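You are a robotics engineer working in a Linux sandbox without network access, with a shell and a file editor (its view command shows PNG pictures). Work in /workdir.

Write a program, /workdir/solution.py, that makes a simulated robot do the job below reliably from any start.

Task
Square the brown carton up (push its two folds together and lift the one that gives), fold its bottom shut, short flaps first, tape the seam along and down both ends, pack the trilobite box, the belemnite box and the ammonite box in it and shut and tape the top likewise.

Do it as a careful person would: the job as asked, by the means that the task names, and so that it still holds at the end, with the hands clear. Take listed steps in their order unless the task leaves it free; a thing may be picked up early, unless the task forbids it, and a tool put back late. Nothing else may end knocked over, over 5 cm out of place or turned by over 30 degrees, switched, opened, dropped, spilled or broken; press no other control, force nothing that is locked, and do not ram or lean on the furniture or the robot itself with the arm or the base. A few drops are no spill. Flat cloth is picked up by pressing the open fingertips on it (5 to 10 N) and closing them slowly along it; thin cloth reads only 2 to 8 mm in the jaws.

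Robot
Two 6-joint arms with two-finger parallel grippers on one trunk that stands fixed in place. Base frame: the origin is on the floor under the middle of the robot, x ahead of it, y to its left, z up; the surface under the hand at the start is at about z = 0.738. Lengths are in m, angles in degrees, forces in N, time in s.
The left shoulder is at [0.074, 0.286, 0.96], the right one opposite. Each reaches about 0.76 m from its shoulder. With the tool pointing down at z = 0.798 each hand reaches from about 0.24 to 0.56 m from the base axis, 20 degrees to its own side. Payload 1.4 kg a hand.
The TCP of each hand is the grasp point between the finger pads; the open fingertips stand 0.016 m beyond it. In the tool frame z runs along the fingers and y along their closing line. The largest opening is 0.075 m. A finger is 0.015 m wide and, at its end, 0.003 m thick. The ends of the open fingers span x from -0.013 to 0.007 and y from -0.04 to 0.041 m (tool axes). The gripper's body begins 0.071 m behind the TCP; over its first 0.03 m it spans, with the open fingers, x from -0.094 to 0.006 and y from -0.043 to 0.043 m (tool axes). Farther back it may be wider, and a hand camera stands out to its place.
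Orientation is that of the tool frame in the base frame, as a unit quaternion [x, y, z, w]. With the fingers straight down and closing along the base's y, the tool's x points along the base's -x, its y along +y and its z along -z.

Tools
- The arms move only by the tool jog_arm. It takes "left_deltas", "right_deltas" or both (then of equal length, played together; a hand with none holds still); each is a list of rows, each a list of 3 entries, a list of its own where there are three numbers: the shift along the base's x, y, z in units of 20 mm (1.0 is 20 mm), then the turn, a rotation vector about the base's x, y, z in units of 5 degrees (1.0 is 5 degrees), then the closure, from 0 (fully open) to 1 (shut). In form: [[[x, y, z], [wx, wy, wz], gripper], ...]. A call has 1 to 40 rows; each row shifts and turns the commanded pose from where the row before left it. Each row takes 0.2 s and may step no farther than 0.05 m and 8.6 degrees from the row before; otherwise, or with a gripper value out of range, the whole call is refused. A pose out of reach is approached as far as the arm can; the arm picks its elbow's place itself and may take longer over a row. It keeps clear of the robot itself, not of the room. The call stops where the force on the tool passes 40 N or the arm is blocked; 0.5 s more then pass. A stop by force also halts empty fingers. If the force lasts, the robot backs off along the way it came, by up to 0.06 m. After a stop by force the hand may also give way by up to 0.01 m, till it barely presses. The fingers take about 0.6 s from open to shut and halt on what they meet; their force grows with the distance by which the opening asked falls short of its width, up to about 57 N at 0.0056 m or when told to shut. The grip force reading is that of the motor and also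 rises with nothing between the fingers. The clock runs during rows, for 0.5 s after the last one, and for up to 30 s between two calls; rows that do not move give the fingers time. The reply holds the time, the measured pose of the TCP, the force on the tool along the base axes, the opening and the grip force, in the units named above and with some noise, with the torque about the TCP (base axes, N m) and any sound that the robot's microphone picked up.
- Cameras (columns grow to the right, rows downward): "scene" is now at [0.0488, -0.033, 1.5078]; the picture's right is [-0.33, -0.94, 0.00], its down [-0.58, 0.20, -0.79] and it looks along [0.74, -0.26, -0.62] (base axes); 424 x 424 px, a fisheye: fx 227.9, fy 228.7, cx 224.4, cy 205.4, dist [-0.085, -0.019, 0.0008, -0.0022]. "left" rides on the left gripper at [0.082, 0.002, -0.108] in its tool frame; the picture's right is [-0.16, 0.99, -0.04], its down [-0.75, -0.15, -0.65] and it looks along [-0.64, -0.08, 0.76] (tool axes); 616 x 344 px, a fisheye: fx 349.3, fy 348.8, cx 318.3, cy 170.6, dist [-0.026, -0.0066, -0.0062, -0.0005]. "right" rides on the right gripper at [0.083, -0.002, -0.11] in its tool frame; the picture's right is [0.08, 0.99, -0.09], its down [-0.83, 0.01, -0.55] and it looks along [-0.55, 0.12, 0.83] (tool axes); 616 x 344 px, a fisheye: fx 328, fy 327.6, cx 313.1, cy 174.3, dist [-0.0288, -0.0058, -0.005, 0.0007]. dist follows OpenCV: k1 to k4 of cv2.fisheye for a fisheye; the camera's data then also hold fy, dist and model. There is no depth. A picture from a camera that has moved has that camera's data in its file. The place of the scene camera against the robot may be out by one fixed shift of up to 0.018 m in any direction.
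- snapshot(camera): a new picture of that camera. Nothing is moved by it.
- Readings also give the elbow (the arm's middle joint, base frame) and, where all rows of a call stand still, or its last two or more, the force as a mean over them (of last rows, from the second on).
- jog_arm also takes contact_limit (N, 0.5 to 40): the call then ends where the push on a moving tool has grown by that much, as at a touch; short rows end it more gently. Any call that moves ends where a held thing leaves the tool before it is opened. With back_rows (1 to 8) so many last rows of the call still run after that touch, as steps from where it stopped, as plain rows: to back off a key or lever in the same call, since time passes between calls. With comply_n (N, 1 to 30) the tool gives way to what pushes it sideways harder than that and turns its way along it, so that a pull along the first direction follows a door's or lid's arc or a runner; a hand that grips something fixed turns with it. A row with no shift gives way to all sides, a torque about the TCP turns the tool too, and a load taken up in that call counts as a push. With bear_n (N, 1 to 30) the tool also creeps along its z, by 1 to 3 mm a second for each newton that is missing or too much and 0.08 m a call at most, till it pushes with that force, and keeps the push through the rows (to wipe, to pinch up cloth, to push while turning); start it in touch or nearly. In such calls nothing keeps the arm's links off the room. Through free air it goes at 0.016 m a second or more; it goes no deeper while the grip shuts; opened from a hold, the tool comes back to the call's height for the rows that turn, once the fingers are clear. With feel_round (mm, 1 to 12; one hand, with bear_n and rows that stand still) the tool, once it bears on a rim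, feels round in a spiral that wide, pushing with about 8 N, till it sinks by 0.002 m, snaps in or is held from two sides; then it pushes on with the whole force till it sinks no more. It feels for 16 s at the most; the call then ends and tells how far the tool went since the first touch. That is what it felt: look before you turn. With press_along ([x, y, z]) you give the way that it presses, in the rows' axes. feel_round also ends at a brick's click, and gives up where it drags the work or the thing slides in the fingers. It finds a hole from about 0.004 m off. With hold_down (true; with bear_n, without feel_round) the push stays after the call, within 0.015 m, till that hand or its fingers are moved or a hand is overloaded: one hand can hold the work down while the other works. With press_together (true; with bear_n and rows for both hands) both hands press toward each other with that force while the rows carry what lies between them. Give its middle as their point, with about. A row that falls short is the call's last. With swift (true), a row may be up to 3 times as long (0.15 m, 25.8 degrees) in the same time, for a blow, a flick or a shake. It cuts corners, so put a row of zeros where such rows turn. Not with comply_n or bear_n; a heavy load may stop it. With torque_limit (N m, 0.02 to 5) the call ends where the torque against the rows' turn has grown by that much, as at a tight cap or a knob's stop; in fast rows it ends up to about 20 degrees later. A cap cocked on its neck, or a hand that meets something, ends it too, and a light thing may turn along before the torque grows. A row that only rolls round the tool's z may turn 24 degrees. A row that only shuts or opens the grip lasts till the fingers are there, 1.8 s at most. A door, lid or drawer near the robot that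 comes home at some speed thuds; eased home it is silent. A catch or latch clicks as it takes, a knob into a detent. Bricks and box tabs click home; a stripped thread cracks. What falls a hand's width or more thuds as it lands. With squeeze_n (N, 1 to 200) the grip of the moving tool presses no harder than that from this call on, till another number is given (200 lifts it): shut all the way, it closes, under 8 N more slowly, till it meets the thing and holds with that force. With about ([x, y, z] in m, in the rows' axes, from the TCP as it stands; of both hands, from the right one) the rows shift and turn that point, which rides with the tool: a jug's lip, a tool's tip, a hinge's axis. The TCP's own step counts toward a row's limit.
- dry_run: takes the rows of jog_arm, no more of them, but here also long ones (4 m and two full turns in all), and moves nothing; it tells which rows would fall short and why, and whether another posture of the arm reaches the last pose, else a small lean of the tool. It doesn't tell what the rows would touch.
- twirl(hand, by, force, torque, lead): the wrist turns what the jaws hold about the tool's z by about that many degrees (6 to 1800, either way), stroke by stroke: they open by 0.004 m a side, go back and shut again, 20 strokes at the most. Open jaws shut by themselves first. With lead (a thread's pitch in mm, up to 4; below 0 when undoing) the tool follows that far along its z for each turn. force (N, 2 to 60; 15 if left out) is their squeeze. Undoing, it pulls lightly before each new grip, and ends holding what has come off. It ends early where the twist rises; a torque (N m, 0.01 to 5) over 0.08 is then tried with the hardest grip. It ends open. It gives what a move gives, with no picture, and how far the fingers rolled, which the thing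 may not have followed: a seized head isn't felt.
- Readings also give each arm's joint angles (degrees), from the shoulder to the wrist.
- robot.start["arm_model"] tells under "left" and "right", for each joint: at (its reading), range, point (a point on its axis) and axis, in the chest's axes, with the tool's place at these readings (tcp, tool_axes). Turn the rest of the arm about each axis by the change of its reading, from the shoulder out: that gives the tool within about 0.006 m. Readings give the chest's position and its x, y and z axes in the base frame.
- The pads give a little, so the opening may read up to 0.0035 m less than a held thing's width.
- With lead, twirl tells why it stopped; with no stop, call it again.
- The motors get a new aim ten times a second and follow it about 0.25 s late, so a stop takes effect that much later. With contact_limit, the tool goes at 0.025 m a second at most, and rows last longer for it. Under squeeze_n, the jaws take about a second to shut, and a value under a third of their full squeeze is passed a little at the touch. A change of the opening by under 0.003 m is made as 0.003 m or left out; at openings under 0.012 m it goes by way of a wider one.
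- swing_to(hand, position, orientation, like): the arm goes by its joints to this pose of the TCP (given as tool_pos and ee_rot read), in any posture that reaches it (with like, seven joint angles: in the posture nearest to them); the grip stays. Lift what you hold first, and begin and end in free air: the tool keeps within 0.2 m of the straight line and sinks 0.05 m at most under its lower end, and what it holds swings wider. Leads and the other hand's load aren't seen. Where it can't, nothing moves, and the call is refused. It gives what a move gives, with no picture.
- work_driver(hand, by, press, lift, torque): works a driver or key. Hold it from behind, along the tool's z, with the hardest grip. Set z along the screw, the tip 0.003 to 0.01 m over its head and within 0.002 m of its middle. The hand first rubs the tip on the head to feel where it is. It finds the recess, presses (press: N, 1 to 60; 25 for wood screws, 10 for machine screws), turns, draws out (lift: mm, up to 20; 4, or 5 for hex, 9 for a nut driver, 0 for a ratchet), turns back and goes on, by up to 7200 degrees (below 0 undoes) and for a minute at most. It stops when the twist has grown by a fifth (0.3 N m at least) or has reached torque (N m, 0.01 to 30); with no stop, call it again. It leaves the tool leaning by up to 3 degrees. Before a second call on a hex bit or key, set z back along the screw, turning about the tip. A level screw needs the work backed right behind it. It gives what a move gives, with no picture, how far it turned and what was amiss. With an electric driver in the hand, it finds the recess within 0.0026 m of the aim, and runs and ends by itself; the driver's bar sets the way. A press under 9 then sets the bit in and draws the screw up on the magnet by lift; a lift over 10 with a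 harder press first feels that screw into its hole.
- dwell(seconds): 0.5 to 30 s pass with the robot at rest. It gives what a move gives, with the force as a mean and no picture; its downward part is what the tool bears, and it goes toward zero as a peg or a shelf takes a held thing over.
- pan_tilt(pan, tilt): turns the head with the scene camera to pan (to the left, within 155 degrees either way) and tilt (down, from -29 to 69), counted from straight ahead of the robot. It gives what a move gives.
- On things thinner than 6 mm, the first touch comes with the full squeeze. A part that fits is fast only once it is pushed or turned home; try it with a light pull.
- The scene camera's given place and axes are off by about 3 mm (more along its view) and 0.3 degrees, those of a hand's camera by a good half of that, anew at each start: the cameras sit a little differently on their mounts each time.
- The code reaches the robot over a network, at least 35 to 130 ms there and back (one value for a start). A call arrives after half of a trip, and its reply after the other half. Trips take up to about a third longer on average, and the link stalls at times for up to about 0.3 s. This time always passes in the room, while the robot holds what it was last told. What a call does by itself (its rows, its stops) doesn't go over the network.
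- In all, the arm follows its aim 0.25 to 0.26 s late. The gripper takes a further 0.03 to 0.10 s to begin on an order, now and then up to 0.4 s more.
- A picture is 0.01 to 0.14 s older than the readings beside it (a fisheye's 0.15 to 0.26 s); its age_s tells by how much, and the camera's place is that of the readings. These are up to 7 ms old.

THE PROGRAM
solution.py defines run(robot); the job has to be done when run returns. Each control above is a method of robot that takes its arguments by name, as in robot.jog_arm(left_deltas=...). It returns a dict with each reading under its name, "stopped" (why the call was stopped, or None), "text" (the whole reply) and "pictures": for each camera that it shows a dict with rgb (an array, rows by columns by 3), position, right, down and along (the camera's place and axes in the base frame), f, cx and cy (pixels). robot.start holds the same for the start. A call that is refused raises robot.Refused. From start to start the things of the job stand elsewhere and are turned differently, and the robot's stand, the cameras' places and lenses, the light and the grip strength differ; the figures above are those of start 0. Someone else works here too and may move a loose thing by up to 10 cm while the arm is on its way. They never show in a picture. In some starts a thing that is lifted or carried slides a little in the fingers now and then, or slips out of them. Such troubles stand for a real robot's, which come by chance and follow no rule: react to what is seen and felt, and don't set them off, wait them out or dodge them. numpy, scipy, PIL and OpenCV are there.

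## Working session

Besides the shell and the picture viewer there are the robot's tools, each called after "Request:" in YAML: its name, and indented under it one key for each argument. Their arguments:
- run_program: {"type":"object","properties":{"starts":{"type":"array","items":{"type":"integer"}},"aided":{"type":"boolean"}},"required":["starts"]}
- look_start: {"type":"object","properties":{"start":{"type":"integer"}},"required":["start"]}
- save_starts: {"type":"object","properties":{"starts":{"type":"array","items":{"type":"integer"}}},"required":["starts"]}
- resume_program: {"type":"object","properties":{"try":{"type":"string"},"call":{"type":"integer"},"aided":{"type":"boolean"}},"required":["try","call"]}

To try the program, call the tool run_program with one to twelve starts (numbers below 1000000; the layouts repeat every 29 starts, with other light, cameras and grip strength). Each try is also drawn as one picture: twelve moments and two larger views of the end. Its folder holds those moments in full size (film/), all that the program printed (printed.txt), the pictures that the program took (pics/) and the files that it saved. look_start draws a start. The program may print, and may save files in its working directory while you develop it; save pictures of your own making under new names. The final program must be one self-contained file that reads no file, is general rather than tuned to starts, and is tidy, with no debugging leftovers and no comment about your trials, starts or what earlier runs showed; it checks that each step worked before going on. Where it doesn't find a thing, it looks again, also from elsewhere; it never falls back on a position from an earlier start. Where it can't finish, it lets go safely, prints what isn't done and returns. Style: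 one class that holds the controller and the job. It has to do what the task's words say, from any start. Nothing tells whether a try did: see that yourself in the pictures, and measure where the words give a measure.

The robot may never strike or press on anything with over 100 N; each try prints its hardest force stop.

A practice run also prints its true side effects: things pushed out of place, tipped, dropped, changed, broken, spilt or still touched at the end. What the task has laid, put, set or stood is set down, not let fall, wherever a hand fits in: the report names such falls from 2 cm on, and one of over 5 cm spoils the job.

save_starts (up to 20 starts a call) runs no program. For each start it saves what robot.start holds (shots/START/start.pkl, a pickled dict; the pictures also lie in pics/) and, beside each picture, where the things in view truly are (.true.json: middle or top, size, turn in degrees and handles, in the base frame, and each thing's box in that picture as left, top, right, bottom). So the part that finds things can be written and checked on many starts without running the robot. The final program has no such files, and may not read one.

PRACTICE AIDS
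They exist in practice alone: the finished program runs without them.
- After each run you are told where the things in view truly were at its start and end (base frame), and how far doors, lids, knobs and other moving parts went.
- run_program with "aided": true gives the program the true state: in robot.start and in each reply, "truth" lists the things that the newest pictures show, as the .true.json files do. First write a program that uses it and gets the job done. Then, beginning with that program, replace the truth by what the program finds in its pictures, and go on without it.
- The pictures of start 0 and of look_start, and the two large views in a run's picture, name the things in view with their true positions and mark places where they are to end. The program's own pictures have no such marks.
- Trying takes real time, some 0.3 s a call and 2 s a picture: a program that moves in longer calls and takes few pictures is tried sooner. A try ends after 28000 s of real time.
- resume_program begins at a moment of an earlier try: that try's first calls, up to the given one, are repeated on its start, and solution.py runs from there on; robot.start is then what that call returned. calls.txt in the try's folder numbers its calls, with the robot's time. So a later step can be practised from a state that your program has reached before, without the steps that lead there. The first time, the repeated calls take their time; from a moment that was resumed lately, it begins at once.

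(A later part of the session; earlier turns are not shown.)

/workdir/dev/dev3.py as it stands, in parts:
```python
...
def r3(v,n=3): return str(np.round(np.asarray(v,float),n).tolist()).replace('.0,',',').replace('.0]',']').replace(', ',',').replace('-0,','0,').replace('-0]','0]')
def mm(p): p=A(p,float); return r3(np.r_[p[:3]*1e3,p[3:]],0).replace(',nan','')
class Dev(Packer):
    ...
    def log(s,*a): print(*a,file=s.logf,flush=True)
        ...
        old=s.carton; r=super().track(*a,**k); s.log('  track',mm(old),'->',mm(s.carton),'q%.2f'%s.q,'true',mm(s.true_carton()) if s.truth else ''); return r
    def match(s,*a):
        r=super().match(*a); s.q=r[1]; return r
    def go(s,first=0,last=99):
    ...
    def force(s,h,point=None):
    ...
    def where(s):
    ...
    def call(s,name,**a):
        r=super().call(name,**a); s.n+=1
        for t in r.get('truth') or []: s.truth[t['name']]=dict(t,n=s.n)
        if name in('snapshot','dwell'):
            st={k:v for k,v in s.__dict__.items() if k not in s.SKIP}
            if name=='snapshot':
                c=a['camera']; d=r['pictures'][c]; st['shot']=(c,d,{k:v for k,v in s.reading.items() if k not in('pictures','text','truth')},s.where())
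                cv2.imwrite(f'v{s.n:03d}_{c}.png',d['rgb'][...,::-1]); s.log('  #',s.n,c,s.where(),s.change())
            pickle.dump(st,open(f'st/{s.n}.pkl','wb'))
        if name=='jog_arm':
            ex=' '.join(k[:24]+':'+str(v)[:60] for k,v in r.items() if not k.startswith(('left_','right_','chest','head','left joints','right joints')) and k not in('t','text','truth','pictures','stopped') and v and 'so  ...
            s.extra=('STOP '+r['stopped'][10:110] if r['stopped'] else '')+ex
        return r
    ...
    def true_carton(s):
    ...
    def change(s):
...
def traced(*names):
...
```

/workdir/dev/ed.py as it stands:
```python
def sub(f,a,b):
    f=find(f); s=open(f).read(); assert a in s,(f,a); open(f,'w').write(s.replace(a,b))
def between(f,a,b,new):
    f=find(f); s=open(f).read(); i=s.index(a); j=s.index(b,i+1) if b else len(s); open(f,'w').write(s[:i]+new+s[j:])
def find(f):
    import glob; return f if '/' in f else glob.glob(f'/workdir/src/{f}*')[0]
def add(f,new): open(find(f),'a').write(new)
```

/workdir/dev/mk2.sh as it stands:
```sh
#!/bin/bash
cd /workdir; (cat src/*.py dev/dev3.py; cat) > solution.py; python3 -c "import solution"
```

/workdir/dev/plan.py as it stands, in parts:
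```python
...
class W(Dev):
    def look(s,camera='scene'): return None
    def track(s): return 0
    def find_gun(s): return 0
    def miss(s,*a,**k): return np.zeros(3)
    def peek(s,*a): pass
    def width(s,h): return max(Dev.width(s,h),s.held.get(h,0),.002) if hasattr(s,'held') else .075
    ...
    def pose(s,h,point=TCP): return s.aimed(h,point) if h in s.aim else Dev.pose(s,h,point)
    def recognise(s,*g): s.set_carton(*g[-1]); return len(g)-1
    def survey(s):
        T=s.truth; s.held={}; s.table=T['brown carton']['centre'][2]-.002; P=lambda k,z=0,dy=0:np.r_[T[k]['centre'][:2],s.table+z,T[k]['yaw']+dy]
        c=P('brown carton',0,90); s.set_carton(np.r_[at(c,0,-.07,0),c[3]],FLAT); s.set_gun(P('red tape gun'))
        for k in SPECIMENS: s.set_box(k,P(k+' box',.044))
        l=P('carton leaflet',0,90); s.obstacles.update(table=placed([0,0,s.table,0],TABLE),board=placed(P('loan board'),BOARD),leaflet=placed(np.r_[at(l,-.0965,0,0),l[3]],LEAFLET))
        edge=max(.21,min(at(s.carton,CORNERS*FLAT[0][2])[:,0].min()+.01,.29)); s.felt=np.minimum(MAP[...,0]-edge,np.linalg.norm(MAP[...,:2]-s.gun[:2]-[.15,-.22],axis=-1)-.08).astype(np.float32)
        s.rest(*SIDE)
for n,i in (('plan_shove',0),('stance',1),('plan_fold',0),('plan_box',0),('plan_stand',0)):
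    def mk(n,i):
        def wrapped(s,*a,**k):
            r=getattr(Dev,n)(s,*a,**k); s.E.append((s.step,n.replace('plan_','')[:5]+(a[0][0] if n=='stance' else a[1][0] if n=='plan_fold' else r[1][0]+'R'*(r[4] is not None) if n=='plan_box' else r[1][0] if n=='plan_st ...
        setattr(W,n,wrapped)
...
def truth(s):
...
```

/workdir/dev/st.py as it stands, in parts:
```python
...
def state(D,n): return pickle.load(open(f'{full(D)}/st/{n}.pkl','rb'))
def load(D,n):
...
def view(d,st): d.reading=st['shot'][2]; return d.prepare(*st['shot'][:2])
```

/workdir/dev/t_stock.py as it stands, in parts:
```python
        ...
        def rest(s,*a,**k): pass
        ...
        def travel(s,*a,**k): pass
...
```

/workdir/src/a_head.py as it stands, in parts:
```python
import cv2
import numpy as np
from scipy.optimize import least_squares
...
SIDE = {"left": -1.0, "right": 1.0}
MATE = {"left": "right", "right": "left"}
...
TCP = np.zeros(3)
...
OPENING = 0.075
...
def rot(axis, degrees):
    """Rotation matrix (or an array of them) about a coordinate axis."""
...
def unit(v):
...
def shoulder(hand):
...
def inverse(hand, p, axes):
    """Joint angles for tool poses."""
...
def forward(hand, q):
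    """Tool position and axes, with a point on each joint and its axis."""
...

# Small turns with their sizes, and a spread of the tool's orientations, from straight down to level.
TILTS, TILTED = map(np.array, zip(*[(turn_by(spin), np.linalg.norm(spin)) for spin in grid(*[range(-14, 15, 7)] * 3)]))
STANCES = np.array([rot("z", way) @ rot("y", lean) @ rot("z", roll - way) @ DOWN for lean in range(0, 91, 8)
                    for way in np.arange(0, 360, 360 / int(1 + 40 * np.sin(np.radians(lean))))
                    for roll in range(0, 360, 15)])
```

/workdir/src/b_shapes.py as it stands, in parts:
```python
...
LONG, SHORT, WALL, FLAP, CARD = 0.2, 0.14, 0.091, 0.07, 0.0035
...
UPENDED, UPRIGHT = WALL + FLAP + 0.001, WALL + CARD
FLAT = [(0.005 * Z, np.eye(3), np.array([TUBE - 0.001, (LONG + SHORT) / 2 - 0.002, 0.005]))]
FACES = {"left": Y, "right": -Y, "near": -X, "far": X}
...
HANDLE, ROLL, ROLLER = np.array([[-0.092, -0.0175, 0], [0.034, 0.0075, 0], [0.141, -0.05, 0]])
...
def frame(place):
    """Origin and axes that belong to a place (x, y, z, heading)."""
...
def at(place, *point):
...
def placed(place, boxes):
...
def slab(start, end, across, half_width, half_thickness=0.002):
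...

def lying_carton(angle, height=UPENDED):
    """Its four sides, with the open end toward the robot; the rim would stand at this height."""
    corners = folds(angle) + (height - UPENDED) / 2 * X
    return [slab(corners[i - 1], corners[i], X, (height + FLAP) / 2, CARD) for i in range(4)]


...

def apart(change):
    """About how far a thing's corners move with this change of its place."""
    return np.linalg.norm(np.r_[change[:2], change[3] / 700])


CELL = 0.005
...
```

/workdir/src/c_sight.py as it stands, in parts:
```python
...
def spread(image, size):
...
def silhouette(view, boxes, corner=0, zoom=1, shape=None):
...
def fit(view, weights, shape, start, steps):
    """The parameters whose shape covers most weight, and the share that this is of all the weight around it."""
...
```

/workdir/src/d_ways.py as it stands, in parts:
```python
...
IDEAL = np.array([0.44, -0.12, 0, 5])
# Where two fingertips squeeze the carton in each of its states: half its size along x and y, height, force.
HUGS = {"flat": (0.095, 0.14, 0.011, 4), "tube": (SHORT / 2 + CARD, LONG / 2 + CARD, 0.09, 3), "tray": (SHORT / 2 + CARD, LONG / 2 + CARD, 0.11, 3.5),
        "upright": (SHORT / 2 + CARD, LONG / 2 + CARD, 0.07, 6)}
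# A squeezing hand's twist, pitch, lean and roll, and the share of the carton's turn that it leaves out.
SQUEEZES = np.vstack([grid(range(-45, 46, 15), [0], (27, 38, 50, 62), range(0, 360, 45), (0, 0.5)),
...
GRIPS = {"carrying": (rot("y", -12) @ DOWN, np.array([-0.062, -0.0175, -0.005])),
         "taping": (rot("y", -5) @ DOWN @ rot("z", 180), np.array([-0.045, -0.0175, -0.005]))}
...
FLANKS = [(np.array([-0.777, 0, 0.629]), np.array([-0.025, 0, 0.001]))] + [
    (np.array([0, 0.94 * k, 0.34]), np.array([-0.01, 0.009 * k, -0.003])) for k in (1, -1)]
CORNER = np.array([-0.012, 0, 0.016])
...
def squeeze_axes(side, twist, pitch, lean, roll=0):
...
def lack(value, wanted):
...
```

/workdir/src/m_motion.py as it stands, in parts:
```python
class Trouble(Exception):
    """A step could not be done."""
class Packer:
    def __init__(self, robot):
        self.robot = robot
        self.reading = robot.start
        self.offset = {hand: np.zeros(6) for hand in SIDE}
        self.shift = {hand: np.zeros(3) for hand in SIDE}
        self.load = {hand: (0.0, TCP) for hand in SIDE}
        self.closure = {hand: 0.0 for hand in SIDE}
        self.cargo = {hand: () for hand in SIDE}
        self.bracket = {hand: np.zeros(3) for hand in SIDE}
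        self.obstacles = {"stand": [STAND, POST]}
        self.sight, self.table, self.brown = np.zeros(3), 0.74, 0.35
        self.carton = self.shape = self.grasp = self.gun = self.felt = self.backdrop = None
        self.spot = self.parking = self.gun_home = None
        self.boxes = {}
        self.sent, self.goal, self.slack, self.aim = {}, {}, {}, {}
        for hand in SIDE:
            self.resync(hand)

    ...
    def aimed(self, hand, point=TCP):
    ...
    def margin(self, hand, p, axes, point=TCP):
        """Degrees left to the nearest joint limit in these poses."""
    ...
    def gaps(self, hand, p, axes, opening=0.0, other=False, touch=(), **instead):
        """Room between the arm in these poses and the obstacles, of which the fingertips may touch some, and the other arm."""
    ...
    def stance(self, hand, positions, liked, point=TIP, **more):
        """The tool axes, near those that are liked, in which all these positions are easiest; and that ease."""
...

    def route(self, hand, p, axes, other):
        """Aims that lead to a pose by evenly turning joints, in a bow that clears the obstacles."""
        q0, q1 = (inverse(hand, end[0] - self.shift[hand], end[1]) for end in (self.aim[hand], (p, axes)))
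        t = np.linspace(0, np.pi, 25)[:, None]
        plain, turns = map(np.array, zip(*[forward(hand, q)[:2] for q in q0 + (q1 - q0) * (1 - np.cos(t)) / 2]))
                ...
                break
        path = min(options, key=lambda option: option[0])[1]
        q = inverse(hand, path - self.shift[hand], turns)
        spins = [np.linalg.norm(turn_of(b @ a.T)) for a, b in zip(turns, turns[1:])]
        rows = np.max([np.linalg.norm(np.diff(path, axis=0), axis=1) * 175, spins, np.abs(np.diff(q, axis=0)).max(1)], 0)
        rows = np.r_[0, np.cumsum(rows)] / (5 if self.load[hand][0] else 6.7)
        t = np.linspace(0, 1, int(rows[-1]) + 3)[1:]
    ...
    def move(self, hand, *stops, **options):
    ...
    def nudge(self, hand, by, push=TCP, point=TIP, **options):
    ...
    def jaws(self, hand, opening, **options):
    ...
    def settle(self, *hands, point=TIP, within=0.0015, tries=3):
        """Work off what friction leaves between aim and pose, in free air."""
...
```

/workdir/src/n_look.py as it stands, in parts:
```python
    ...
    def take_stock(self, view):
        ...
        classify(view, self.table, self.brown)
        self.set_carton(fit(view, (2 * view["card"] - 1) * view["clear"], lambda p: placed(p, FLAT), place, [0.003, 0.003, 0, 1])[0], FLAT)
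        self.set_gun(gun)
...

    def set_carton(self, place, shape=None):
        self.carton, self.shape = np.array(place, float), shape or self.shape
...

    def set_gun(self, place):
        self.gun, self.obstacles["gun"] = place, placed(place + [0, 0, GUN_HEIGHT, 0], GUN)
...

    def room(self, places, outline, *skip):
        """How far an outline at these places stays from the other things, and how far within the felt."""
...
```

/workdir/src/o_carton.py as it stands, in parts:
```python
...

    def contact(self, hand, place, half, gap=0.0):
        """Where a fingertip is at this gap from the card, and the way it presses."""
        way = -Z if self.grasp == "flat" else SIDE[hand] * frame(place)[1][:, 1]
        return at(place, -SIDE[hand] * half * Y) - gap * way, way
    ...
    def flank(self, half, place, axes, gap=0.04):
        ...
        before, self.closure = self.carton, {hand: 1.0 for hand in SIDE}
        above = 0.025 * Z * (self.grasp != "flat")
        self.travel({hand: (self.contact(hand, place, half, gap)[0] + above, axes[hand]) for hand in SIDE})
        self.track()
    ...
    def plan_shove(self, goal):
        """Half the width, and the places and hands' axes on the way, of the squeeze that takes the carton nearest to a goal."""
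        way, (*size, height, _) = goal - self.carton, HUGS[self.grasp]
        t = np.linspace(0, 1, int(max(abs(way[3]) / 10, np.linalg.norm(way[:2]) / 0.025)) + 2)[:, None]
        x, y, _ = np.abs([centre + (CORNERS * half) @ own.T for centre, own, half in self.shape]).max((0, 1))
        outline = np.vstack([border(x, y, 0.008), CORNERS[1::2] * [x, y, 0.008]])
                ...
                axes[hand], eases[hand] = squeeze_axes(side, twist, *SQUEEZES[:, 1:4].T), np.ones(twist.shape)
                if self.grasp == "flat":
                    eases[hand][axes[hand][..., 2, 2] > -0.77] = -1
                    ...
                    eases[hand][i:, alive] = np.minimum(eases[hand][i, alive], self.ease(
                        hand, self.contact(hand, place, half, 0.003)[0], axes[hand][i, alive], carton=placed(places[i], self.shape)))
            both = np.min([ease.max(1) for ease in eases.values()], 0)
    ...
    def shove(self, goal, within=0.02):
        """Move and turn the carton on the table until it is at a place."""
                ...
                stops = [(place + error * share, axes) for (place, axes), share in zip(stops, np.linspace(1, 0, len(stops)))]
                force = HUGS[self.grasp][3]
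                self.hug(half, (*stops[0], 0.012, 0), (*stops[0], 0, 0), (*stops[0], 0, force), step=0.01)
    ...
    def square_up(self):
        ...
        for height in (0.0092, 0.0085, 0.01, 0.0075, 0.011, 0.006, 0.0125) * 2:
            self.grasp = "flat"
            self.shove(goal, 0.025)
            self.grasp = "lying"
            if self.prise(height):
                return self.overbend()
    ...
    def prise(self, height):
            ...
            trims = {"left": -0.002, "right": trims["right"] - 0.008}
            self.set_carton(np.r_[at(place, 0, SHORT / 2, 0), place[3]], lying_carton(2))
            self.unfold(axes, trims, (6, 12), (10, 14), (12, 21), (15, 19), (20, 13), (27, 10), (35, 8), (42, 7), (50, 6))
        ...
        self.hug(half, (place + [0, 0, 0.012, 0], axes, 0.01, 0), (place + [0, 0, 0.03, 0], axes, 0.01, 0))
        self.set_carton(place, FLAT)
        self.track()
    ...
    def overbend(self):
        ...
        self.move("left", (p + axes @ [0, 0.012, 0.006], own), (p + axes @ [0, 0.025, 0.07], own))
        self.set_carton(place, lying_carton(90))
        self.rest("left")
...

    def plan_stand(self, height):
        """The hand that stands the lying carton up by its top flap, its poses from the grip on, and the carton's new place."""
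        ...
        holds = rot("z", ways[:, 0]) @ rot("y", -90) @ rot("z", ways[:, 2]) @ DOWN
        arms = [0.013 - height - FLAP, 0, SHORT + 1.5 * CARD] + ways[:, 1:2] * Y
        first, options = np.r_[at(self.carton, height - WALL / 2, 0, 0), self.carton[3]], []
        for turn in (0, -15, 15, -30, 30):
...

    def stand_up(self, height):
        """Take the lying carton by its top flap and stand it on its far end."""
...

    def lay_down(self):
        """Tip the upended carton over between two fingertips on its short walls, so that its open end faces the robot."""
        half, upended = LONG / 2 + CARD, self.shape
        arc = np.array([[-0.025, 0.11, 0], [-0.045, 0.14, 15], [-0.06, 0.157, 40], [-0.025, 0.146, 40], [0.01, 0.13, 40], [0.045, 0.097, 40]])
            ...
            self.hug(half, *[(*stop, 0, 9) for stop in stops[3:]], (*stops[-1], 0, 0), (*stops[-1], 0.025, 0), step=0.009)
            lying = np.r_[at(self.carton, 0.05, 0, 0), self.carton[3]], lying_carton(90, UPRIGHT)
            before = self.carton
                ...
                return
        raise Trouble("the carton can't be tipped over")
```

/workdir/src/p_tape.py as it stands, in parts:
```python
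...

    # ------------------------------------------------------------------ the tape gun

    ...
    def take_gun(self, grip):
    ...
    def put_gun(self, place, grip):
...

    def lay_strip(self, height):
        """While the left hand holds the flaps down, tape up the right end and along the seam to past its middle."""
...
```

View /workdir/runs/068_start17/film.png

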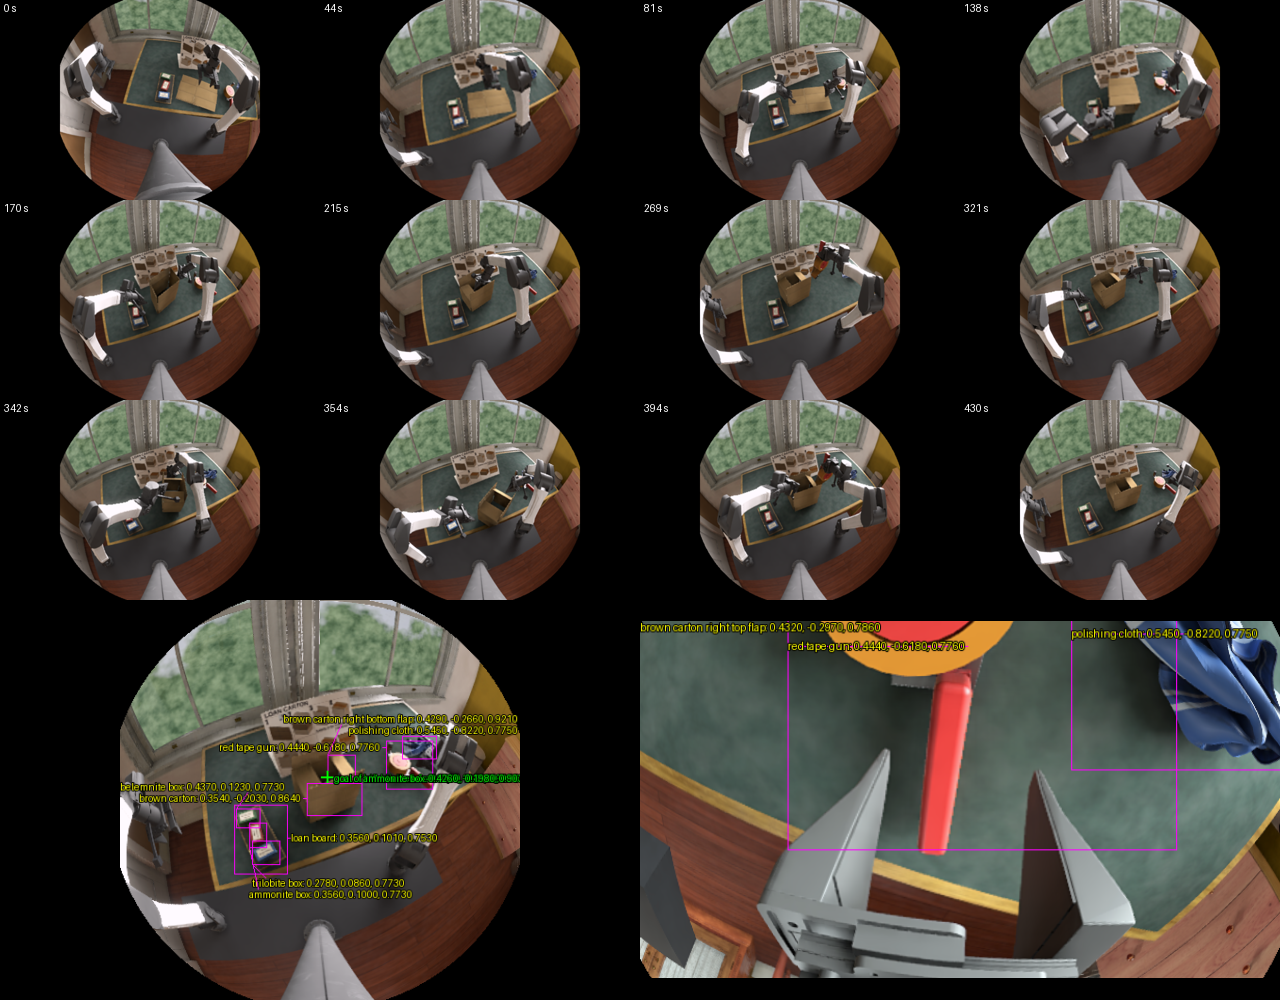

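```bash
cd /workdir; dev/lg | sed -n '/^== 3/,/^11[0-9] /p' | cut -c1-190; sed -n '/^def plan_fold/,/^def run/p' runs/038*/solution.py | head -40
```

```text
== 3 turning its bottom up call 58
59 t131 travel<rest r [279,-453,992] e[-2,2,2] 
60 t138 travel<stand_up l [297,-100,886] e[-4,1,-8] w41 C=[420,-190,820,-14,0] lw=85
 # 61 scene track<stand_up 
 track [427,-181,746,-15] -> [426,-197,746,-15] q0.96 true [420,-190,820,-14,0]
62 t140 stand_up l [343,-111,898] e[2,2,3] w41 
63 t143 jaws<stand_up l [346,-116,912] e[5,-4,16] w3 C=[420,-192,822,-15,2] bbf=-12 lw=82 ftf=2
64 t146 stand_up l [349,-155,971] e[-4,1,-10] w3 C=[411,-207,857,-2,19] bbf=-9 ftf=1
 # 65 scene stand_up C=[411,-206,856,-2,19]
66 t152 stand_up l [480,-133,978] e[4,0,13] w3 C=[436,-198,873,20,82] lbf=-1 bbf=-4 lw=75 ftf=4
67 t153 jaws<stand_up l [481,-132,969] e[5,1,4] w30 C=[439,-196,864,22,90] bbf=0 ftf=2
68 t154 stand_up l [485,-146,1008] e[4,2,-3] w30 C=[438,-196,864,22,90]
69 t159 travel<rest l [280,457,991] e[-1,2,1] w30 
 # 70 scene recognise<stand_up 
 note 0.8039304 0.86607057 [0.45,-0.194,0.746,18]
 # 71 scene 
== 4 folding the bottom call 71
72 t164 travel<flank l [400,-58,859] e[-6,-1,-2] | r [491,-329,859] e[-3,1,-2] 
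 # 73 scene track<flank 
 track [450,-194,746,18] -> [450,-198,746,18] q0.87 true [438,-196,864,22,90]
74 t166 hug<shove l [416,-96,836] e[-2,3,1] F[1,-4,-1] | r [480,-298,830] e[-2,-1,-6] F[-1,3,1] C=[439,-196,864,24,90] lw=72 ftf=1
75 t168 hug<shove l [431,-89,826] e[2,3,-9] | r [453,-328,838] e[2,0,2] C=[432,-209,864,24,90] lw=68
 # 76 scene track<shove 
 track [440,-210,746,5] -> [437,-198,746,23] q0.85 true [432,-209,864,24,90]
77 t170 travel<flank l [381,-65,858] e[0,1,-3] | r [495,-329,860] e[2,1,-1] 
 # 78 scene track<flank 
 track [437,-198,746,23] -> [447,-221,746,25] q0.82 true [432,-209,864,24,90]
79 t173 hug<shove l [400,-124,837] e[-4,4,1] F[2,-4,-1] | r [488,-316,830] e[-3,0,-6] F[-2,2,1] C=[433,-219,864,28,90] lw=74
80 t175 hug<shove l [429,-88,821] e[-1,4,-14] | r [453,-330,837] e[2,-2,1] C=[430,-202,864,7,90]
 # 81 scene track<shove 
 track [440,-210,746,5] -> [439,-193,746,10] q0.90 true [430,-202,864,7,90]
82 t180 travel<rest l [279,457,992] e[-2,2,2] 
83 t183 travel<reach_flap r [409,-63,995] e[-5,1,-4] NEAR {'r:carton': -3} C=[440,-140,864,20,90] lw=75
 # 84 scene track<reach_flap 
 track [439,-193,746,10] -> [445,-130,746,21] q0.87 true [440,-140,864,20,90]
85 t185 travel<reach_flap r [394,-5,994] e[-3,4,-1] 
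 # 86 scene track<reach_flap 
 track [445,-130,746,21] -> [442,-124,746,20] q0.95 true [440,-140,864,20,90]
87 t186 reach_flap<crease_short r [404,-25,982] e[-2,0,0] 
88 t189 crease_short<fold_flaps r [418,-85,948] e[-10,3,11] F[3,1,-9] C=[444,-144,864,19,90] fbf=-5 lbf=40 lw=80 ftf=0 btf=3
89 t191 crease_short<fold_flaps r [420,-73,900] e[-4,4,8] F[1,1,-9] C=[445,-163,864,17,90] fbf=-2 lbf=62 lw=86 ftf=-1 btf=2
90 t193 crease_short<fold_flaps r [429,-72,1010] e[5,4,3] C=[454,-180,864,17,90] fbf=-1 lbf=30
91 t198 travel<reach_flap r [481,-240,987] e[-5,0,-5] 
 # 92 scene track<reach_flap 
 track [442,-124,746,20] -> [458,-182,746,17] q0.96 true [454,-180,864,17,90]
93 t199 travel<reach_flap r [495,-302,992] e[-2,-2,0] 
 # 94 scene track<reach_flap 
 track [458,-182,746,17] -> [460,-182,746,17] q0.96 true [454,-180,864,17,90]
95 t200 reach_flap<crease_short r [488,-283,978] e[-2,0,-4] 
96 t203 crease_short<fold_flaps r [469,-230,938] e[-1,-11,1] F[0,3,-6] C=[450,-176,864,17,90] lw=87 ftf=1 btf=0 rbf=50
97 t205 crease_short<fold_flaps r [478,-231,884] e[-7,-5,-8] F[0,1,-5] C=[450,-175,864,16,90] bbf=-1 lw=88 rbf=126
98 t207 crease_short<fold_flaps r [490,-223,1012] e[5,3,5] C=[457,-178,864,18,90] lw=87 rbf=64
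 # 99 scene track<fold_flaps 
 track [460,-182,746,17] -> [464,-180,746,18] q0.97 true [457,-178,864,18,90]
100 t212 travel<fold_flaps r [432,-122,999] e[0,-1,-1] 
101 t215 fold_flaps r [435,-145,887] e[-2,-8,-6] F[1,2,-5] C=[452,-158,864,18,90] lbf=99 ftf=0 btf=2 rbf=88
 # 102 scene fold_flaps 
103 t220 travel<reach_flap l [517,-103,1000] e[-5,-3,-7] lbf=101 rbf=95
104 t220 reach_flap<crease_long l [506,-84,981] e[-5,-4,-4] 
105 t223 crease_long<fold_flaps l [462,-96,960] e[-5,-1,-5] F[-2,0,-11] lbf=102 bbf=22 ftf=1 btf=1 rbf=97
106 t225 crease_long<fold_flaps r [439,-132,997] e[4,-2,-1] lbf=76 rbf=88
107 t228 travel<rest r [279,-453,992] e[-2,2,2] bbf=23
108 t230 crease_long<fold_flaps l [462,-100,961] e[23,4,46] F[1,-6,-13] ftf=0
109 t233 crease_long<fold_flaps l [470,-95,1020] e[5,0,6] lbf=59 bbf=8 rbf=87
110 t235 travel<reach_flap l [391,-184,1006] e[-5,-3,0] 
def plan_fold(d,c,K,i,angs,hands=('right',),inward=25,tol=18,offs=(0,),upto=(0,45,75)):
    n=(Y,-Y,-X,X)[i]; N=K@n; want=-np.cos(np.radians(inward))*Z-np.sin(np.radians(inward))*N; best=None
    for h in hands:
      for o in offs:
        for k,(nk,ck) in enumerate(FLANKS):
            off=np.degrees(np.arccos(np.clip(STANCES@nk@want,-1,1))); along=unit(A([-.01,0,.016])-ck)
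            ok=(off<tol)&(np.abs(STANCES@along@N)>.55); S=STANCES[ok]; O=o*K[:,int(i>1)]
            if not len(S): continue
            e=np.min([d.ease(h,flap_point(c,K,n,a,.07,.003)[0]+O,S,ck,other=None if a<50 else False,work=[b for j,b in enumerate(panels(c,K,angs)) if j!=2*i]) for a in upto],0)
            j=np.argmax(e-off[ok]/40)
            if best is None or e[j]-off[ok][j]/40>best[0]: best=(e[j]-off[ok][j]/40,h,k,S[j],O,e[j],off[ok][j],o)
    d.log('!',i,best[1:3],r3(best[5:],2),r3(best[3][:,2],2),r3(best[3][:,0],2)); return best[1:5]
def run(robot):
```

```bash
cd /workdir
dev/py - <<'E'
from ed import *
between('b_','def flap_point','def flat_outline','''def wall(face, skew):
    """The middle of a wall's foot and its outward normal, where the short walls are so far from square."""
    normal, turn = FACES[face], rot("z", skew)
    return (turn @ normal * SHORT / 2, normal) if normal[0] else (normal * LONG / 2, turn @ normal)


def flap_point(height, skew, face, angle, radius, out):
    """A point of an upper flap, bent in so far, of the standing carton with its rim at this height."""
    (foot, normal), c, s = wall(face, skew), np.cos(np.radians(angle)), np.sin(np.radians(angle))
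    return foot + (height - CARD * abs(FACES[face][1])) * Z + radius * (c * Z - s * normal) + out * (c * normal + s * Z)


def standing_carton(height, flaps=(0, 0, 0, 0), skew=0.0):
    """Its four flaps, then its four walls."""
    tops, walls = [], []
    for face, angle in zip(FACES, flaps):
        across, half = np.cross(Z, wall(face, skew)[1]), (LONG if FACES[face][0] else SHORT) / 2
        tops.append(slab(*(flap_point(height, skew, face, angle, r, CARD / 2) for r in (0, FLAP)), across, half - 0.004))
        hinge = flap_point(height, skew, face, 0, 0, CARD / 2)
        walls.append(slab(hinge * [1, 1, 0], hinge, across, half))
    return tops + walls


''')
E
dev/re; cat > /tmp/t.py <<'E'
from st import *
import time
for n in (70,73,76,78,81,84,86,92,99,102):
    st=state('068',n); d=load('068',n); v=view(d,st)
    D=S.Dev.true_carton(d); lw=[t['now'] for k,t in d.truth.items() if 'left wall' in k and 'now' in t]
    others = sum((d.obstacles.get(name, []) for name in ("gun", "board", *d.boxes)), [])
    w = np.minimum(2 * v["card"] - 1, 1 - d.backdrop) * v["clear"] * (1 - spread(silhouette(v, others), 5))
    fl={92:(30,0,0,0),99:(30,60,0,0),102:(100,90,0,0)}.get(n,(0,0,0,0))
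    t=time.process_time(); p=np.r_[d.carton,0]
    for _ in range(2): p,q=fit(v,w,lambda p:placed(p,standing_carton(UPENDED,fl,p[4])),p,[.008,.008,0,4,8])
    print(n,mm(p),'%.2f'%q,'true',mm(D),lw,'%.1f'%(time.process_time()-t))
E
dev/py /tmp/t.py
```

```text
70 [445,-198,746,22,-15] 0.96 true [438,-196,864,22,90] [74.8] 0.2
73 [444,-198,746,22,-15] 0.95 true [438,-196,864,22,90] [74.8] 0.2
76 [437,-210,746,24,-24] 0.95 true [432,-209,864,24,90] [67.7] 0.2
78 [437,-211,746,24,-23] 0.96 true [432,-209,864,24,90] [67.7] 0.2
81 [432,-204,746,8,-18] 0.97 true [430,-202,864,7,90] [73.9] 0.2
84 [444,-141,746,20,-16] 0.97 true [440,-140,864,20,90] [74.5] 0.3
86 [444,-140,746,20,-16] 0.97 true [440,-140,864,20,90] [74.5] 0.2
92 [458,-182,746,18,-4] 0.97 true [454,-180,864,17,90] [86.2] 0.2
99 [463,-180,746,19,-2] 0.97 true [457,-178,864,18,90] [87.2] 0.2
102 [457,-159,746,18,-4] 0.96 true [452,-158,864,18,90] [87.2] 0.2
```

```bash
cd /workdir; dev/py - <<'E'
from ed import *
sub('a_','import cv2\n','from collections import namedtuple\n\nimport cv2\n')
sub('b_','def lying_carton(angle, height=UPENDED):','def lying_carton(angle, height):')
sub('b_','def standing_carton(height, flaps=(0, 0, 0, 0), skew=0.0):','def standing_carton(height, flaps, skew):')
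sub('b_','def flat_outline','''# Flat, lying or standing; the height of the upper rim when it stands; the angles of the upper flaps; how far from square.
Form = namedtuple("Form", "posture rim flaps skew")


def carton_shape(form):
    if form.posture == "standing":
        return standing_carton(form.rim, form.flaps, form.skew)
    return FLAT if form.posture == "flat" else lying_carton(90 + form.skew, form.rim)


def flat_outline''')
sub('b_','\n\n\n\ndef apart','\n\n\ndef apart')
between('d_','# Where two fingertips',"# A squeezing",'''# Where two fingertips squeeze the carton, flat or by the height of its rim: half its size along x and y, height, force.
HUGS = {"flat": (0.095, 0.14, 0.011, 4), UPENDED: (SHORT / 2 + CARD, LONG / 2 + CARD, 0.11, 3.5),
        UPRIGHT: (SHORT / 2 + CARD, LONG / 2 + CARD, 0.07, 6)}
''')
sub('m_','self.carton = self.shape = self.grasp = self.gun','self.form = Form("flat", UPENDED, (0, 0, 0, 0), 0.0)\n        self.carton = self.gun')
between('m_','    def route','        q = inverse(hand, path - self.shift[hand], turns)','''    def bows(self, hand, *ends):
        """Ever wider ways between two poses, by evenly turning joints, as positions and axes."""
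        t, top = np.linspace(0, np.pi, 25)[:, None], max(p[2] for p, _ in ends)
        for level, rise, back in BOWS:
            lifted = [np.r_[p[:2], max(p[2], top + level)] for p, _ in ends]
            q0, q1 = (inverse(hand, p - self.shift[hand], end[1]) for p, end in zip(lifted, ends))
            plain, turns = map(np.array, zip(*[forward(hand, q)[:2] for q in q0 + (q1 - q0) * (1 - np.cos(t)) / 2]))
            bow = plain + self.shift[hand] + np.sin(t) * (rise * Z + back * unit((shoulder(hand) - plain) * [1, 1, 0]))
            yield (np.vstack([np.linspace(ends[0][0], bow[0], 5, False), bow, np.linspace(bow[-1], ends[1][0], 6)[1:]]),
                   np.vstack([[ends[0][1]] * 5, turns, [ends[1][1]] * 5]))

    def route(self, hand, p, axes, other):
        """Aims that lead to a pose in a bow that clears the obstacles."""
        opening, options = max(self.width(hand), (1 - self.closure[hand]) * OPENING), []
        for path, turns in self.bows(hand, self.aim[hand][:2], (p, axes)):
            room = np.array([*self.gaps(hand, path, turns, opening, other).values(), self.margin(hand, path, turns) / 200])
            wanted = np.min([room[:, end, None] + np.linalg.norm(path - path[end], axis=1) / 8 for end in (0, -1)], 0)
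            options.append(((np.minimum(wanted, 0.035) - room).max() + len(options) / 4000, path, turns))
            if options[-1][0] < 0.008:
                break
        _, path, turns = min(options, key=lambda option: option[0])
''')
sub('m_','rows = np.r_[0, np.cumsum(rows)]','rows = np.r_[0, np.cumsum(rows + 1e-6)]')
sub('a_','# Small turns with','''# Ways through the air: the level, against the higher end, to which both ends are first lifted; the bow upward and backward.
BOWS = [(-1, 0, 0), (-1, 0.03, 0), (-1, 0.06, 0), (-0.03, 0.03, 0), (-1, 0.1, 0), (-1, 0.06, 0.05), (0, 0.06, 0), (-1, 0.15, 0),
        (0.04, 0.04, 0), (-1, 0.15, 0.06), (0.04, 0.06, 0.06), (-1, 0.22, 0), (0.1, 0.04, 0), (-1, 0.22, 0.1), (0.16, 0.04, 0.04)]
# Small turns with''')
between('n_','    def set_carton','    def set_gun','''    def set_carton(self, place, **changes):
        self.carton, self.form = np.array(place, float), self.form._replace(**changes)
        self.obstacles["carton"] = placed(self.carton, carton_shape(self.form))

''')
sub('n_','[0.003, 0.003, 0, 1])[0], FLAT)','[0.003, 0.003, 0, 1])[0])')
between('n_','    def match','    def room','''    def match(self, view, place, form):
        """The place and form, near these, in which the carton fits the card in a scene view, and how well."""
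        others = sum((self.obstacles.get(name, []) for name in ("gun", "board", *self.boxes)), [])
        weights = np.minimum(2 * view["card"] - 1, 1 - self.backdrop) * view["clear"] * (1 - spread(silhouette(view, others), 5))
        found = np.r_[place, form.skew]
        for _ in range(4):
            before = found
            found, quality = fit(view, weights, lambda p: placed(p, carton_shape(form._replace(skew=p[4]))), before,
                                 [0.008, 0.008, 0, 4, 8 * (form.rim == UPENDED and min(form.flaps[:2]) < 45)])
            if apart(found - before) < 0.01:
                break
        return found[:4], form._replace(skew=found[4]), quality

    def recognise(self, *guesses):
        """Look which of these places and forms the carton is nearest to; return its number."""
        view = self.look()
        places, forms, qualities = zip(*[self.match(view, *guess) for guess in guesses])
        best = np.argmax(qualities)
        self.set_carton(places[best], **forms[best]._asdict())
        return best

    def track(self):
        """Look where the carton is; return how far that is from where it was thought to be."""
        before = self.carton
        self.recognise((before, self.form))
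        return apart(self.carton - before)

''')
sub('o_','-Z if self.grasp == "flat" else','-Z if self.form.posture == "flat" and half < 0.15 else')
sub('o_','above = 0.025 * Z * (self.grasp != "flat")\n        self.travel({hand: (self.contact(hand, place, half, gap)[0] + above, axes[hand]) for hand in SIDE})',
 'contacts = {hand: self.contact(hand, place, half, gap) for hand in SIDE}\n        self.travel({hand: (p + 0.025 * (1 + way[2]) * Z, axes[hand]) for hand, (p, way) in contacts.items()})')
sub('o_','HUGS[self.grasp]\n','self.grasp()\n')
sub('o_','HUGS[self.grasp][3]','self.grasp()[3]')
sub('o_','    def contact(','''    def grasp(self):
        return HUGS["flat" if self.form.posture == "flat" else self.form.rim]

    def contact(''')
sub('o_','in self.shape]','in shape]')
sub('o_','placed(places[i], self.shape)','placed(places[i], shape)')
sub('o_','way, (*size, height, _) = goal - self.carton, self.grasp()','way, shape, (*size, height, _) = goal - self.carton, carton_shape(self.form), self.grasp()')
sub('o_','if self.grasp == "flat":','if self.form.posture == "flat":')
sub('o_','''            self.grasp = "flat"
            self.shove(goal, 0.025)
            self.grasp = "lying"
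''','''            self.shove(goal, 0.025)
''')
sub('o_','lying_carton(2))','posture="lying", skew=-88)')
sub('o_','self.set_carton(place, FLAT)','self.set_carton(place, posture="flat")')
sub('o_','self.set_carton(place, lying_carton(90))','self.set_carton(place, skew=0)')
between('o_','    def stand_up','    def lay_down','''    def stand_up(self):
        """Take the lying carton by its top flap and stand it on its far end."""
        for _ in range(6):
            _, hand, poses, goal = self.plan_stand()
            before, flap, (p, axes) = self.carton, self.obstacles["carton"][3][0], poses[0]
            self.rest(MATE[hand])
            self.closure[hand] = 0.45
            self.travel({hand: (p - 0.045 * frame(before)[1][:, 0], axes)}, TCP)
            if self.track() > 0.02:
                continue
            lying = self.carton, self.form
            self.move(hand, (p + self.obstacles["carton"][3][0] - flap, axes), point=TCP, step=0.012)
            self.jaws(hand, 0, squeeze_n=12)
            self.move(hand, poses[1], point=TCP, step=0.012, turn=3)
            held = 0.0015 < self.width(hand) and self.move(hand, *poses[2:-1], point=TCP, step=0.009, turn=3, squeeze_n=30)
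            self.jaws(hand, 0.03)
            self.nudge(hand, 0.052 * Z if held else -0.03 * frame(before)[1][:, 0], step=0.015)
            self.set_carton(goal, posture="standing", flaps=(0, 0, 0, 0))
            self.rest(hand)
            if self.recognise(lying, (goal, self.form)):
                return
        raise Trouble("the carton can't be stood up")

''')
sub('o_','def plan_stand(self, height):','def plan_stand(self):')
sub('o_','arms = [0.013 - height - FLAP','arms = [0.013 - self.form.rim - FLAP')
sub('o_','at(self.carton, height - WALL / 2, 0, 0)','at(self.carton, self.form.rim - WALL / 2, 0, 0)')
sub('o_','half, upended = LONG / 2 + CARD, self.shape','half = LONG / 2 + CARD')
between('o_','            lying = np.r_[at(self.carton, 0.05','                return\n        raise Trouble("the carton can\'t be tipped','''            upended = self.carton, self.form
            self.set_carton(np.r_[at(self.carton, 0.05, 0, 0), self.carton[3]], posture="lying", rim=UPRIGHT)
            self.rest(*SIDE)
            if self.recognise(upended, (self.carton, self.form)):
''')
between('p_','    def plan_fold','    # ------------------------------------------------------------------ the tape gun','''    def on_flap(self, face, angle, radius=FLAP, out=CARD):
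        return at(self.carton, flap_point(self.form.rim, self.form.skew, face, angle, radius, out))

    def outward(self, face):
        return frame(self.carton)[1] @ wall(face, self.form.skew)[1]

    def set_flaps(self, **angles):
        self.set_carton(self.carton, flaps=tuple(angles.get(face, angle) for face, angle in zip(FACES, self.form.flaps)))

    def without(self, *faces):
        return [box for box, face in zip(self.obstacles["carton"], [*FACES] + [None] * 4) if face not in faces]

    def plan_short(self, face):
        """The right hand's axes, and the point of its fingers' flank, with which to press on a short flap's edge."""
        normal, options = self.outward(face), []
        for outward, point in FLANKS:
            off = np.degrees(np.arccos(np.clip(STANCES @ outward @ unit(-Z - 0.42 * normal), -1, 1)))
            fair = (off < 20) & (STANCES @ outward @ normal < -0.2) & (np.abs(STANCES @ unit(CORNER - point) @ normal) > 0.55)
            ease = np.min([self.ease("right", self.on_flap(face, angle), STANCES[fair], point, carton=self.without(face))
                           for angle in (0, 40, 80)], 0)
            score = ease - 3 * lack(ease, 0.15) - off[fair] / 40 + (STANCES[fair] * self.aim["right"][1]).sum((1, 2)) / 30
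            options.append((score.max(), ease[score.argmax()], STANCES[fair][score.argmax()], point))
        return max(options, key=lambda option: option[0])[1:]

    def crease_short(self, face):
        """Press on a short flap's edge and bend it in past level; it springs back half way."""
        for _ in range(5):
            _, axes, point = self.plan_short(face)
            first, self.closure["right"] = self.form.flaps[face == "right"], 1.0
            self.travel({"right": (self.on_flap(face, first) + 0.033 * Z, axes)}, point)
            if self.track() > 0.015:
                continue
            normal = self.outward(face)
            self.move("right", (self.on_flap(face, first, out=0.006) + 0.008 * Z, axes), point=point, step=0.012)
            self.move("right", *[(self.on_flap(face, angle), axes, -9 * Z - 1.5 * normal) for angle in (8, 15, 22) if angle > first],
                      *[(self.on_flap(face, angle), axes, -4.3 / np.sin(np.radians(angle)) * Z) for angle in range(30, 66, 7)], point=point)
            self.set_flaps(**{face: 55})
            self.track()
            radius = np.clip(np.linalg.norm((self.aimed("right", CORNER)[0] - self.on_flap(face, 0, 0)) @ np.c_[normal, Z]), 0.042, 0.058)
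            self.move("right", *[(self.on_flap(face, angle, radius), axes, -5.5 * Z) for angle in range(73, 109, 7)], point=CORNER)
            bent = self.miss("right", CORNER)[2] < 0.008
            self.move("right", *[(self.on_flap(face, angle, radius), axes) for angle in (95, 80, 65, 50)],
                      (self.on_flap(face, 50, radius) + 0.07 * Z, axes), point=CORNER)
            self.set_flaps(**{face: 60 if bent else 25})
            if bent:
                return
        raise Trouble(f"the {face} flap doesn't fold")

    def hold_shorts(self):
        """Hold both short flaps down with the right hand: the left one by its fingertips, the right one by its fingers' backs."""
        def path():
            return np.array([self.on_flap("left", angle, 0.052) + 0.012 * self.outward("near") for angle in range(58, 107, 6)])

        for _ in range(3):
            axes = self.stance("right", path()[[0, -1]], frame(self.carton)[1] @ squeeze_axes(1, 0, -3, 32, -90), CORNER,
                               carton=self.obstacles["carton"][2:4])[0]
            self.travel({"right": (path()[0] + 0.05 * Z, axes)}, CORNER)
            if self.track() < 0.015:
                break
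        self.move("right", (path()[0] + 0.015 * Z, axes), *[(p, axes, -(1.4 + 0.6 * i) * Z) for i, p in enumerate(path()[1:])],
                  point=CORNER, step=0.015)
        self.set_flaps(left=90, right=90)

    def long_pose(self, face, angle, lean, depth=0.016):
        """The fingertips' place and the axes of a hand that holds a long flap by its left edge."""
        along, up = frame(self.carton)[1][:, 1], unit(self.on_flap(face, angle) - self.on_flap(face, angle, 0))
        return (self.on_flap(face, angle, 0.057, CARD / 2) + (LONG / 2 - 0.004 - depth) * along,
                np.c_[up, np.cross(up, along), -along] @ rot("y", -lean))

    def plan_long(self, face):
        leans = np.arange(-20, 46, 5)
        ease = np.min([self.ease("left", *self.long_pose(face, angle, leans, depth), carton=[], other=face == "far" and self.aim["right"])
                       for angle, depth in ((0, -0.03), (0, 0.016), (38, -0.03), (38, 0.016), (76, 0.016))], 0)
        best = np.argmax(np.minimum(ease, 0.5 + ease / 4) - np.abs(leans - 20) / 200)
        return ease[best], leans[best]

    def crease_long(self, face):
        """Take a long flap by its left edge and bend it in; it springs back half way. The right hand leaves the short flaps meanwhile."""
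        def bend(*angles, force):
            self.move("left", *[(*self.long_pose(face, angle, lean), -force * Z) for angle in angles], turn=4)

        for _ in range(5):
            lean, self.closure["left"] = self.plan_long(face)[1], 0.45
            self.travel({"left": self.long_pose(face, 0, lean, -0.03)})
            if self.track() > 0.015:
                continue
            self.move("left", self.long_pose(face, 0, lean, -0.01), self.long_pose(face, 0, lean), step=0.012)
            self.settle("left", within=0.003, tries=1)
            self.jaws("left", 0, squeeze_n=40)
            bend(0, 15, 30, 42, force=8)
            self.peek()
            if self.width("left") > 0.0015:
                break
            self.jaws("left", 0.04)
            self.move("left", self.long_pose(face, 30, lean, -0.03))
        else:
            raise Trouble(f"the {face} flap doesn't fold")
        self.set_flaps(**{face: 38})
        if face == "far":
            self.nudge("right", 0.1 * Z, step=0.015)
            self.rest("right")
        bend(54, 66, 78, 78, force=6)
        self.peek()
        bend(60, force=3)
        bend(40, force=0.5)
        self.jaws("left", 0.02)
        self.move("left", self.long_pose(face, 38, lean, -0.03), step=0.015)

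    def fold_flaps(self):
        """Fold the upper flaps in, the short ones first."""
        self.shove(self.spot, 0.05)
        self.rest("left")
        self.crease_short("right")
        self.crease_short("left")
        self.track()
        self.shove(self.spot, 0.035)
        self.rest("left", out=10)
        self.hold_shorts()
        self.crease_long("far")
        self.crease_long("near")
        self.set_carton(self.carton, skew=0.0)
        self.rest("left", out=10)

''')
between('p_','    def lay_strip',None,'''    def hold_flaps(self):
        """Press both long flaps shut with the open fingers of the left hand."""
        def seam(x, z):
            return at(self.carton, x, 0.055, self.form.rim + z)

        self.closure["left"] = 0.0
        for _ in range(3):
            axes = self.stance("left", [seam(0, 0.004), seam(0, 0.08)], frame(self.carton)[1] @ squeeze_axes(-1, 18, 0, 38, 90),
                               carton=[], opening=OPENING)[0]
            self.travel({"left": (seam(0.008, 0.085), axes)})
            if self.track() < 0.015:
                break
        self.move("left", (seam(0.008, 0.06), axes), (seam(0, 0.035), axes, -4 * Z), (seam(0, 0.004), axes, -22 * Z), step=0.007)
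        self.set_flaps(near=90, far=90)
        return self.miss("left")[2] < 0.008

    def lay_strip(self):
        """While the left hand holds the flaps down, tape up the right end and along the seam to past its middle."""
        self.take_gun("taping")
        own, spot = GRIPS["taping"]
        roller = (ROLLER + [-0.009, 0.003, 0] - spot) @ own

        def stop(y, z, pitch=90, push=TCP):
            return (at(self.carton, 0, y, self.form.rim + z), rot("z", self.carton[3] - 90) @ rot("y", pitch) @ rot("x", 90) @ own,
                    frame(self.carton)[1] @ push)

        def roll(*stops, step=0.008):
            self.move("right", *stops, point=roller, step=step, turn=3)
            return str(self.reading.get("heard"))

        self.hold_flaps()
        self.travel({"right": stop(-0.17, 0)[:2]}, roller)
        self.track()
        roll(stop(-0.13, -0.052), step=0.015)
        self.settle("right", point=roller, within=0.003)
        self.peek()
        wall = roll(stop(-0.116, -0.052, 90, 6.5 * Y), stop(-0.116, -0.052, 90, 6.5 * Y), stop(-0.116, 0, 90, 6.5 * Y), step=0.006)
        roll(stop(-0.118, 0), stop(-0.118, 0.028), stop(-0.079, 0.028, 85), step=0.012)
        self.settle("right", point=roller, within=0.003)
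        roll(stop(-0.079, 0.016, 85, -7 * Z), step=0.005)
        self.peek()
        top = roll(stop(0.012, 0.016, 85, Y - 7 * Z), step=0.01)
        self.peek("left")
        cut = roll(stop(0.012, 0.016, 85), stop(0.012, 0.03, 85), stop(-0.04, 0.13, 85), step=0.02)
        self.nudge("left", TCP, -2 * Z)
        shut = self.miss("left")[2] < 0.01
        self.nudge("left", 0.07 * Z)
        self.peek("left")
        self.rest("left", out=10)
        self.put_gun(self.parking, "taping")
        return wall, top, cut, shut

    def tape(self):
        """Tape the seam along and down both ends, with one strip from each end."""
        self.lay_strip()
        self.set_carton(self.carton - [0, 0, 0, 180])
        self.shove(self.spot)
        self.rest("left", out=10)
        self.lay_strip()
''')
import re
s=open(find('q_')).read(); s=re.sub(r'lambda: (self\.\w+)\(UP\w+\)',r'\1',s); open(find('q_'),'w').write(s)
between('/workdir/dev/dev3.py','    def track(s','    def go(','''    def recognise(s,*a):
        old=s.carton; s.q=[]; r=super().recognise(*a); s.log('  seen',mm(old[[0,1]]),'%.0f ->'%old[3],mm(s.carton[[0,1]]),'%.0f sk%.0f'%(s.carton[3],s.form.skew),'q'+r3(s.q,2),'true '+mm(s.true_carton()) if s.truth else ''); return r
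    def match(s,*a):
        r=super().match(*a); s.q.append(r[2]); return r
''')
sub('/workdir/dev/dev3.py',"s.log('  #',s.n,c,s.where(),s.change())","s.log('  #',s.n,c,s.change())")
E
grep -n "self.shape\|self.grasp\b[^(]" src/*.py
dev/mk2.sh <<'E'
traced('lay_strip','plan_long','plan_short','hold_flaps')
def run(robot):
    d=Dev(robot,'068',71); del d.grasp
    d.set_carton(d.carton,posture='standing'); d.track()
    d.go(4,4)
E
dev/py - <<'E'
from ed import *
f='/workdir/dev/plan.py'
sub(f,"s.set_carton(*g[-1])","s.set_carton(g[-1][0],**g[-1][1]._asdict())")
sub(f,",c[3]],FLAT)",",c[3]])")
sub(f,"('plan_fold',0)","('plan_short',0),('plan_long',0)")
sub(f,"a[1][0] if n=='plan_fold'","a[0][0] if n in('plan_short','plan_long')")
E
SKIP="packing back" dev/py dev/plan.py 17 1 2
```

```text
17 [440,-190] t598+6 sh7 R0 4longf-6.23 4longn-7.67 5stancl-6.57 5stancl-6.57 11longf-6.23 11longn-7.23 12stancl-6.57 12stancl-6.57 crease_r:MAR-7 crease_l:MAR-40 fold_fll:MAR-38 restl:MAR-26 hold_fll:MAR-23 lay_strl:MAR-23 tapel:MAR-23 
1 [420,-120] t601+7 sh7 R0 4longf-5.75 4longn-6.79 5stancl-6.27 5stancl-6.27 11longf-5.75 11longn-6.79 12stancl-6.27 12stancl-6.27 fold_fll:MAR-26 crease_l:MAR-28 restl:MAR-14 hold_fll:MAR-18 lay_strl:MAR-19 tapel:MAR-19 crease_l:bel-8 
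2 [440,-120] t605+6 sh7 R0 4longf-5.68 4longn-7.09 5stancl-6.17 5stancl-6.17 11longf-5.68 11longn-6.73 12stancl-6.17 12stancl-6.17 fold_fll:MAR-28 crease_l:MAR-32 restl:MAR-14 hold_fll:MAR-17 lay_strl:MAR-17 tapel:MAR-17 flankl:MAR-14 crease_l:tri-9 
```

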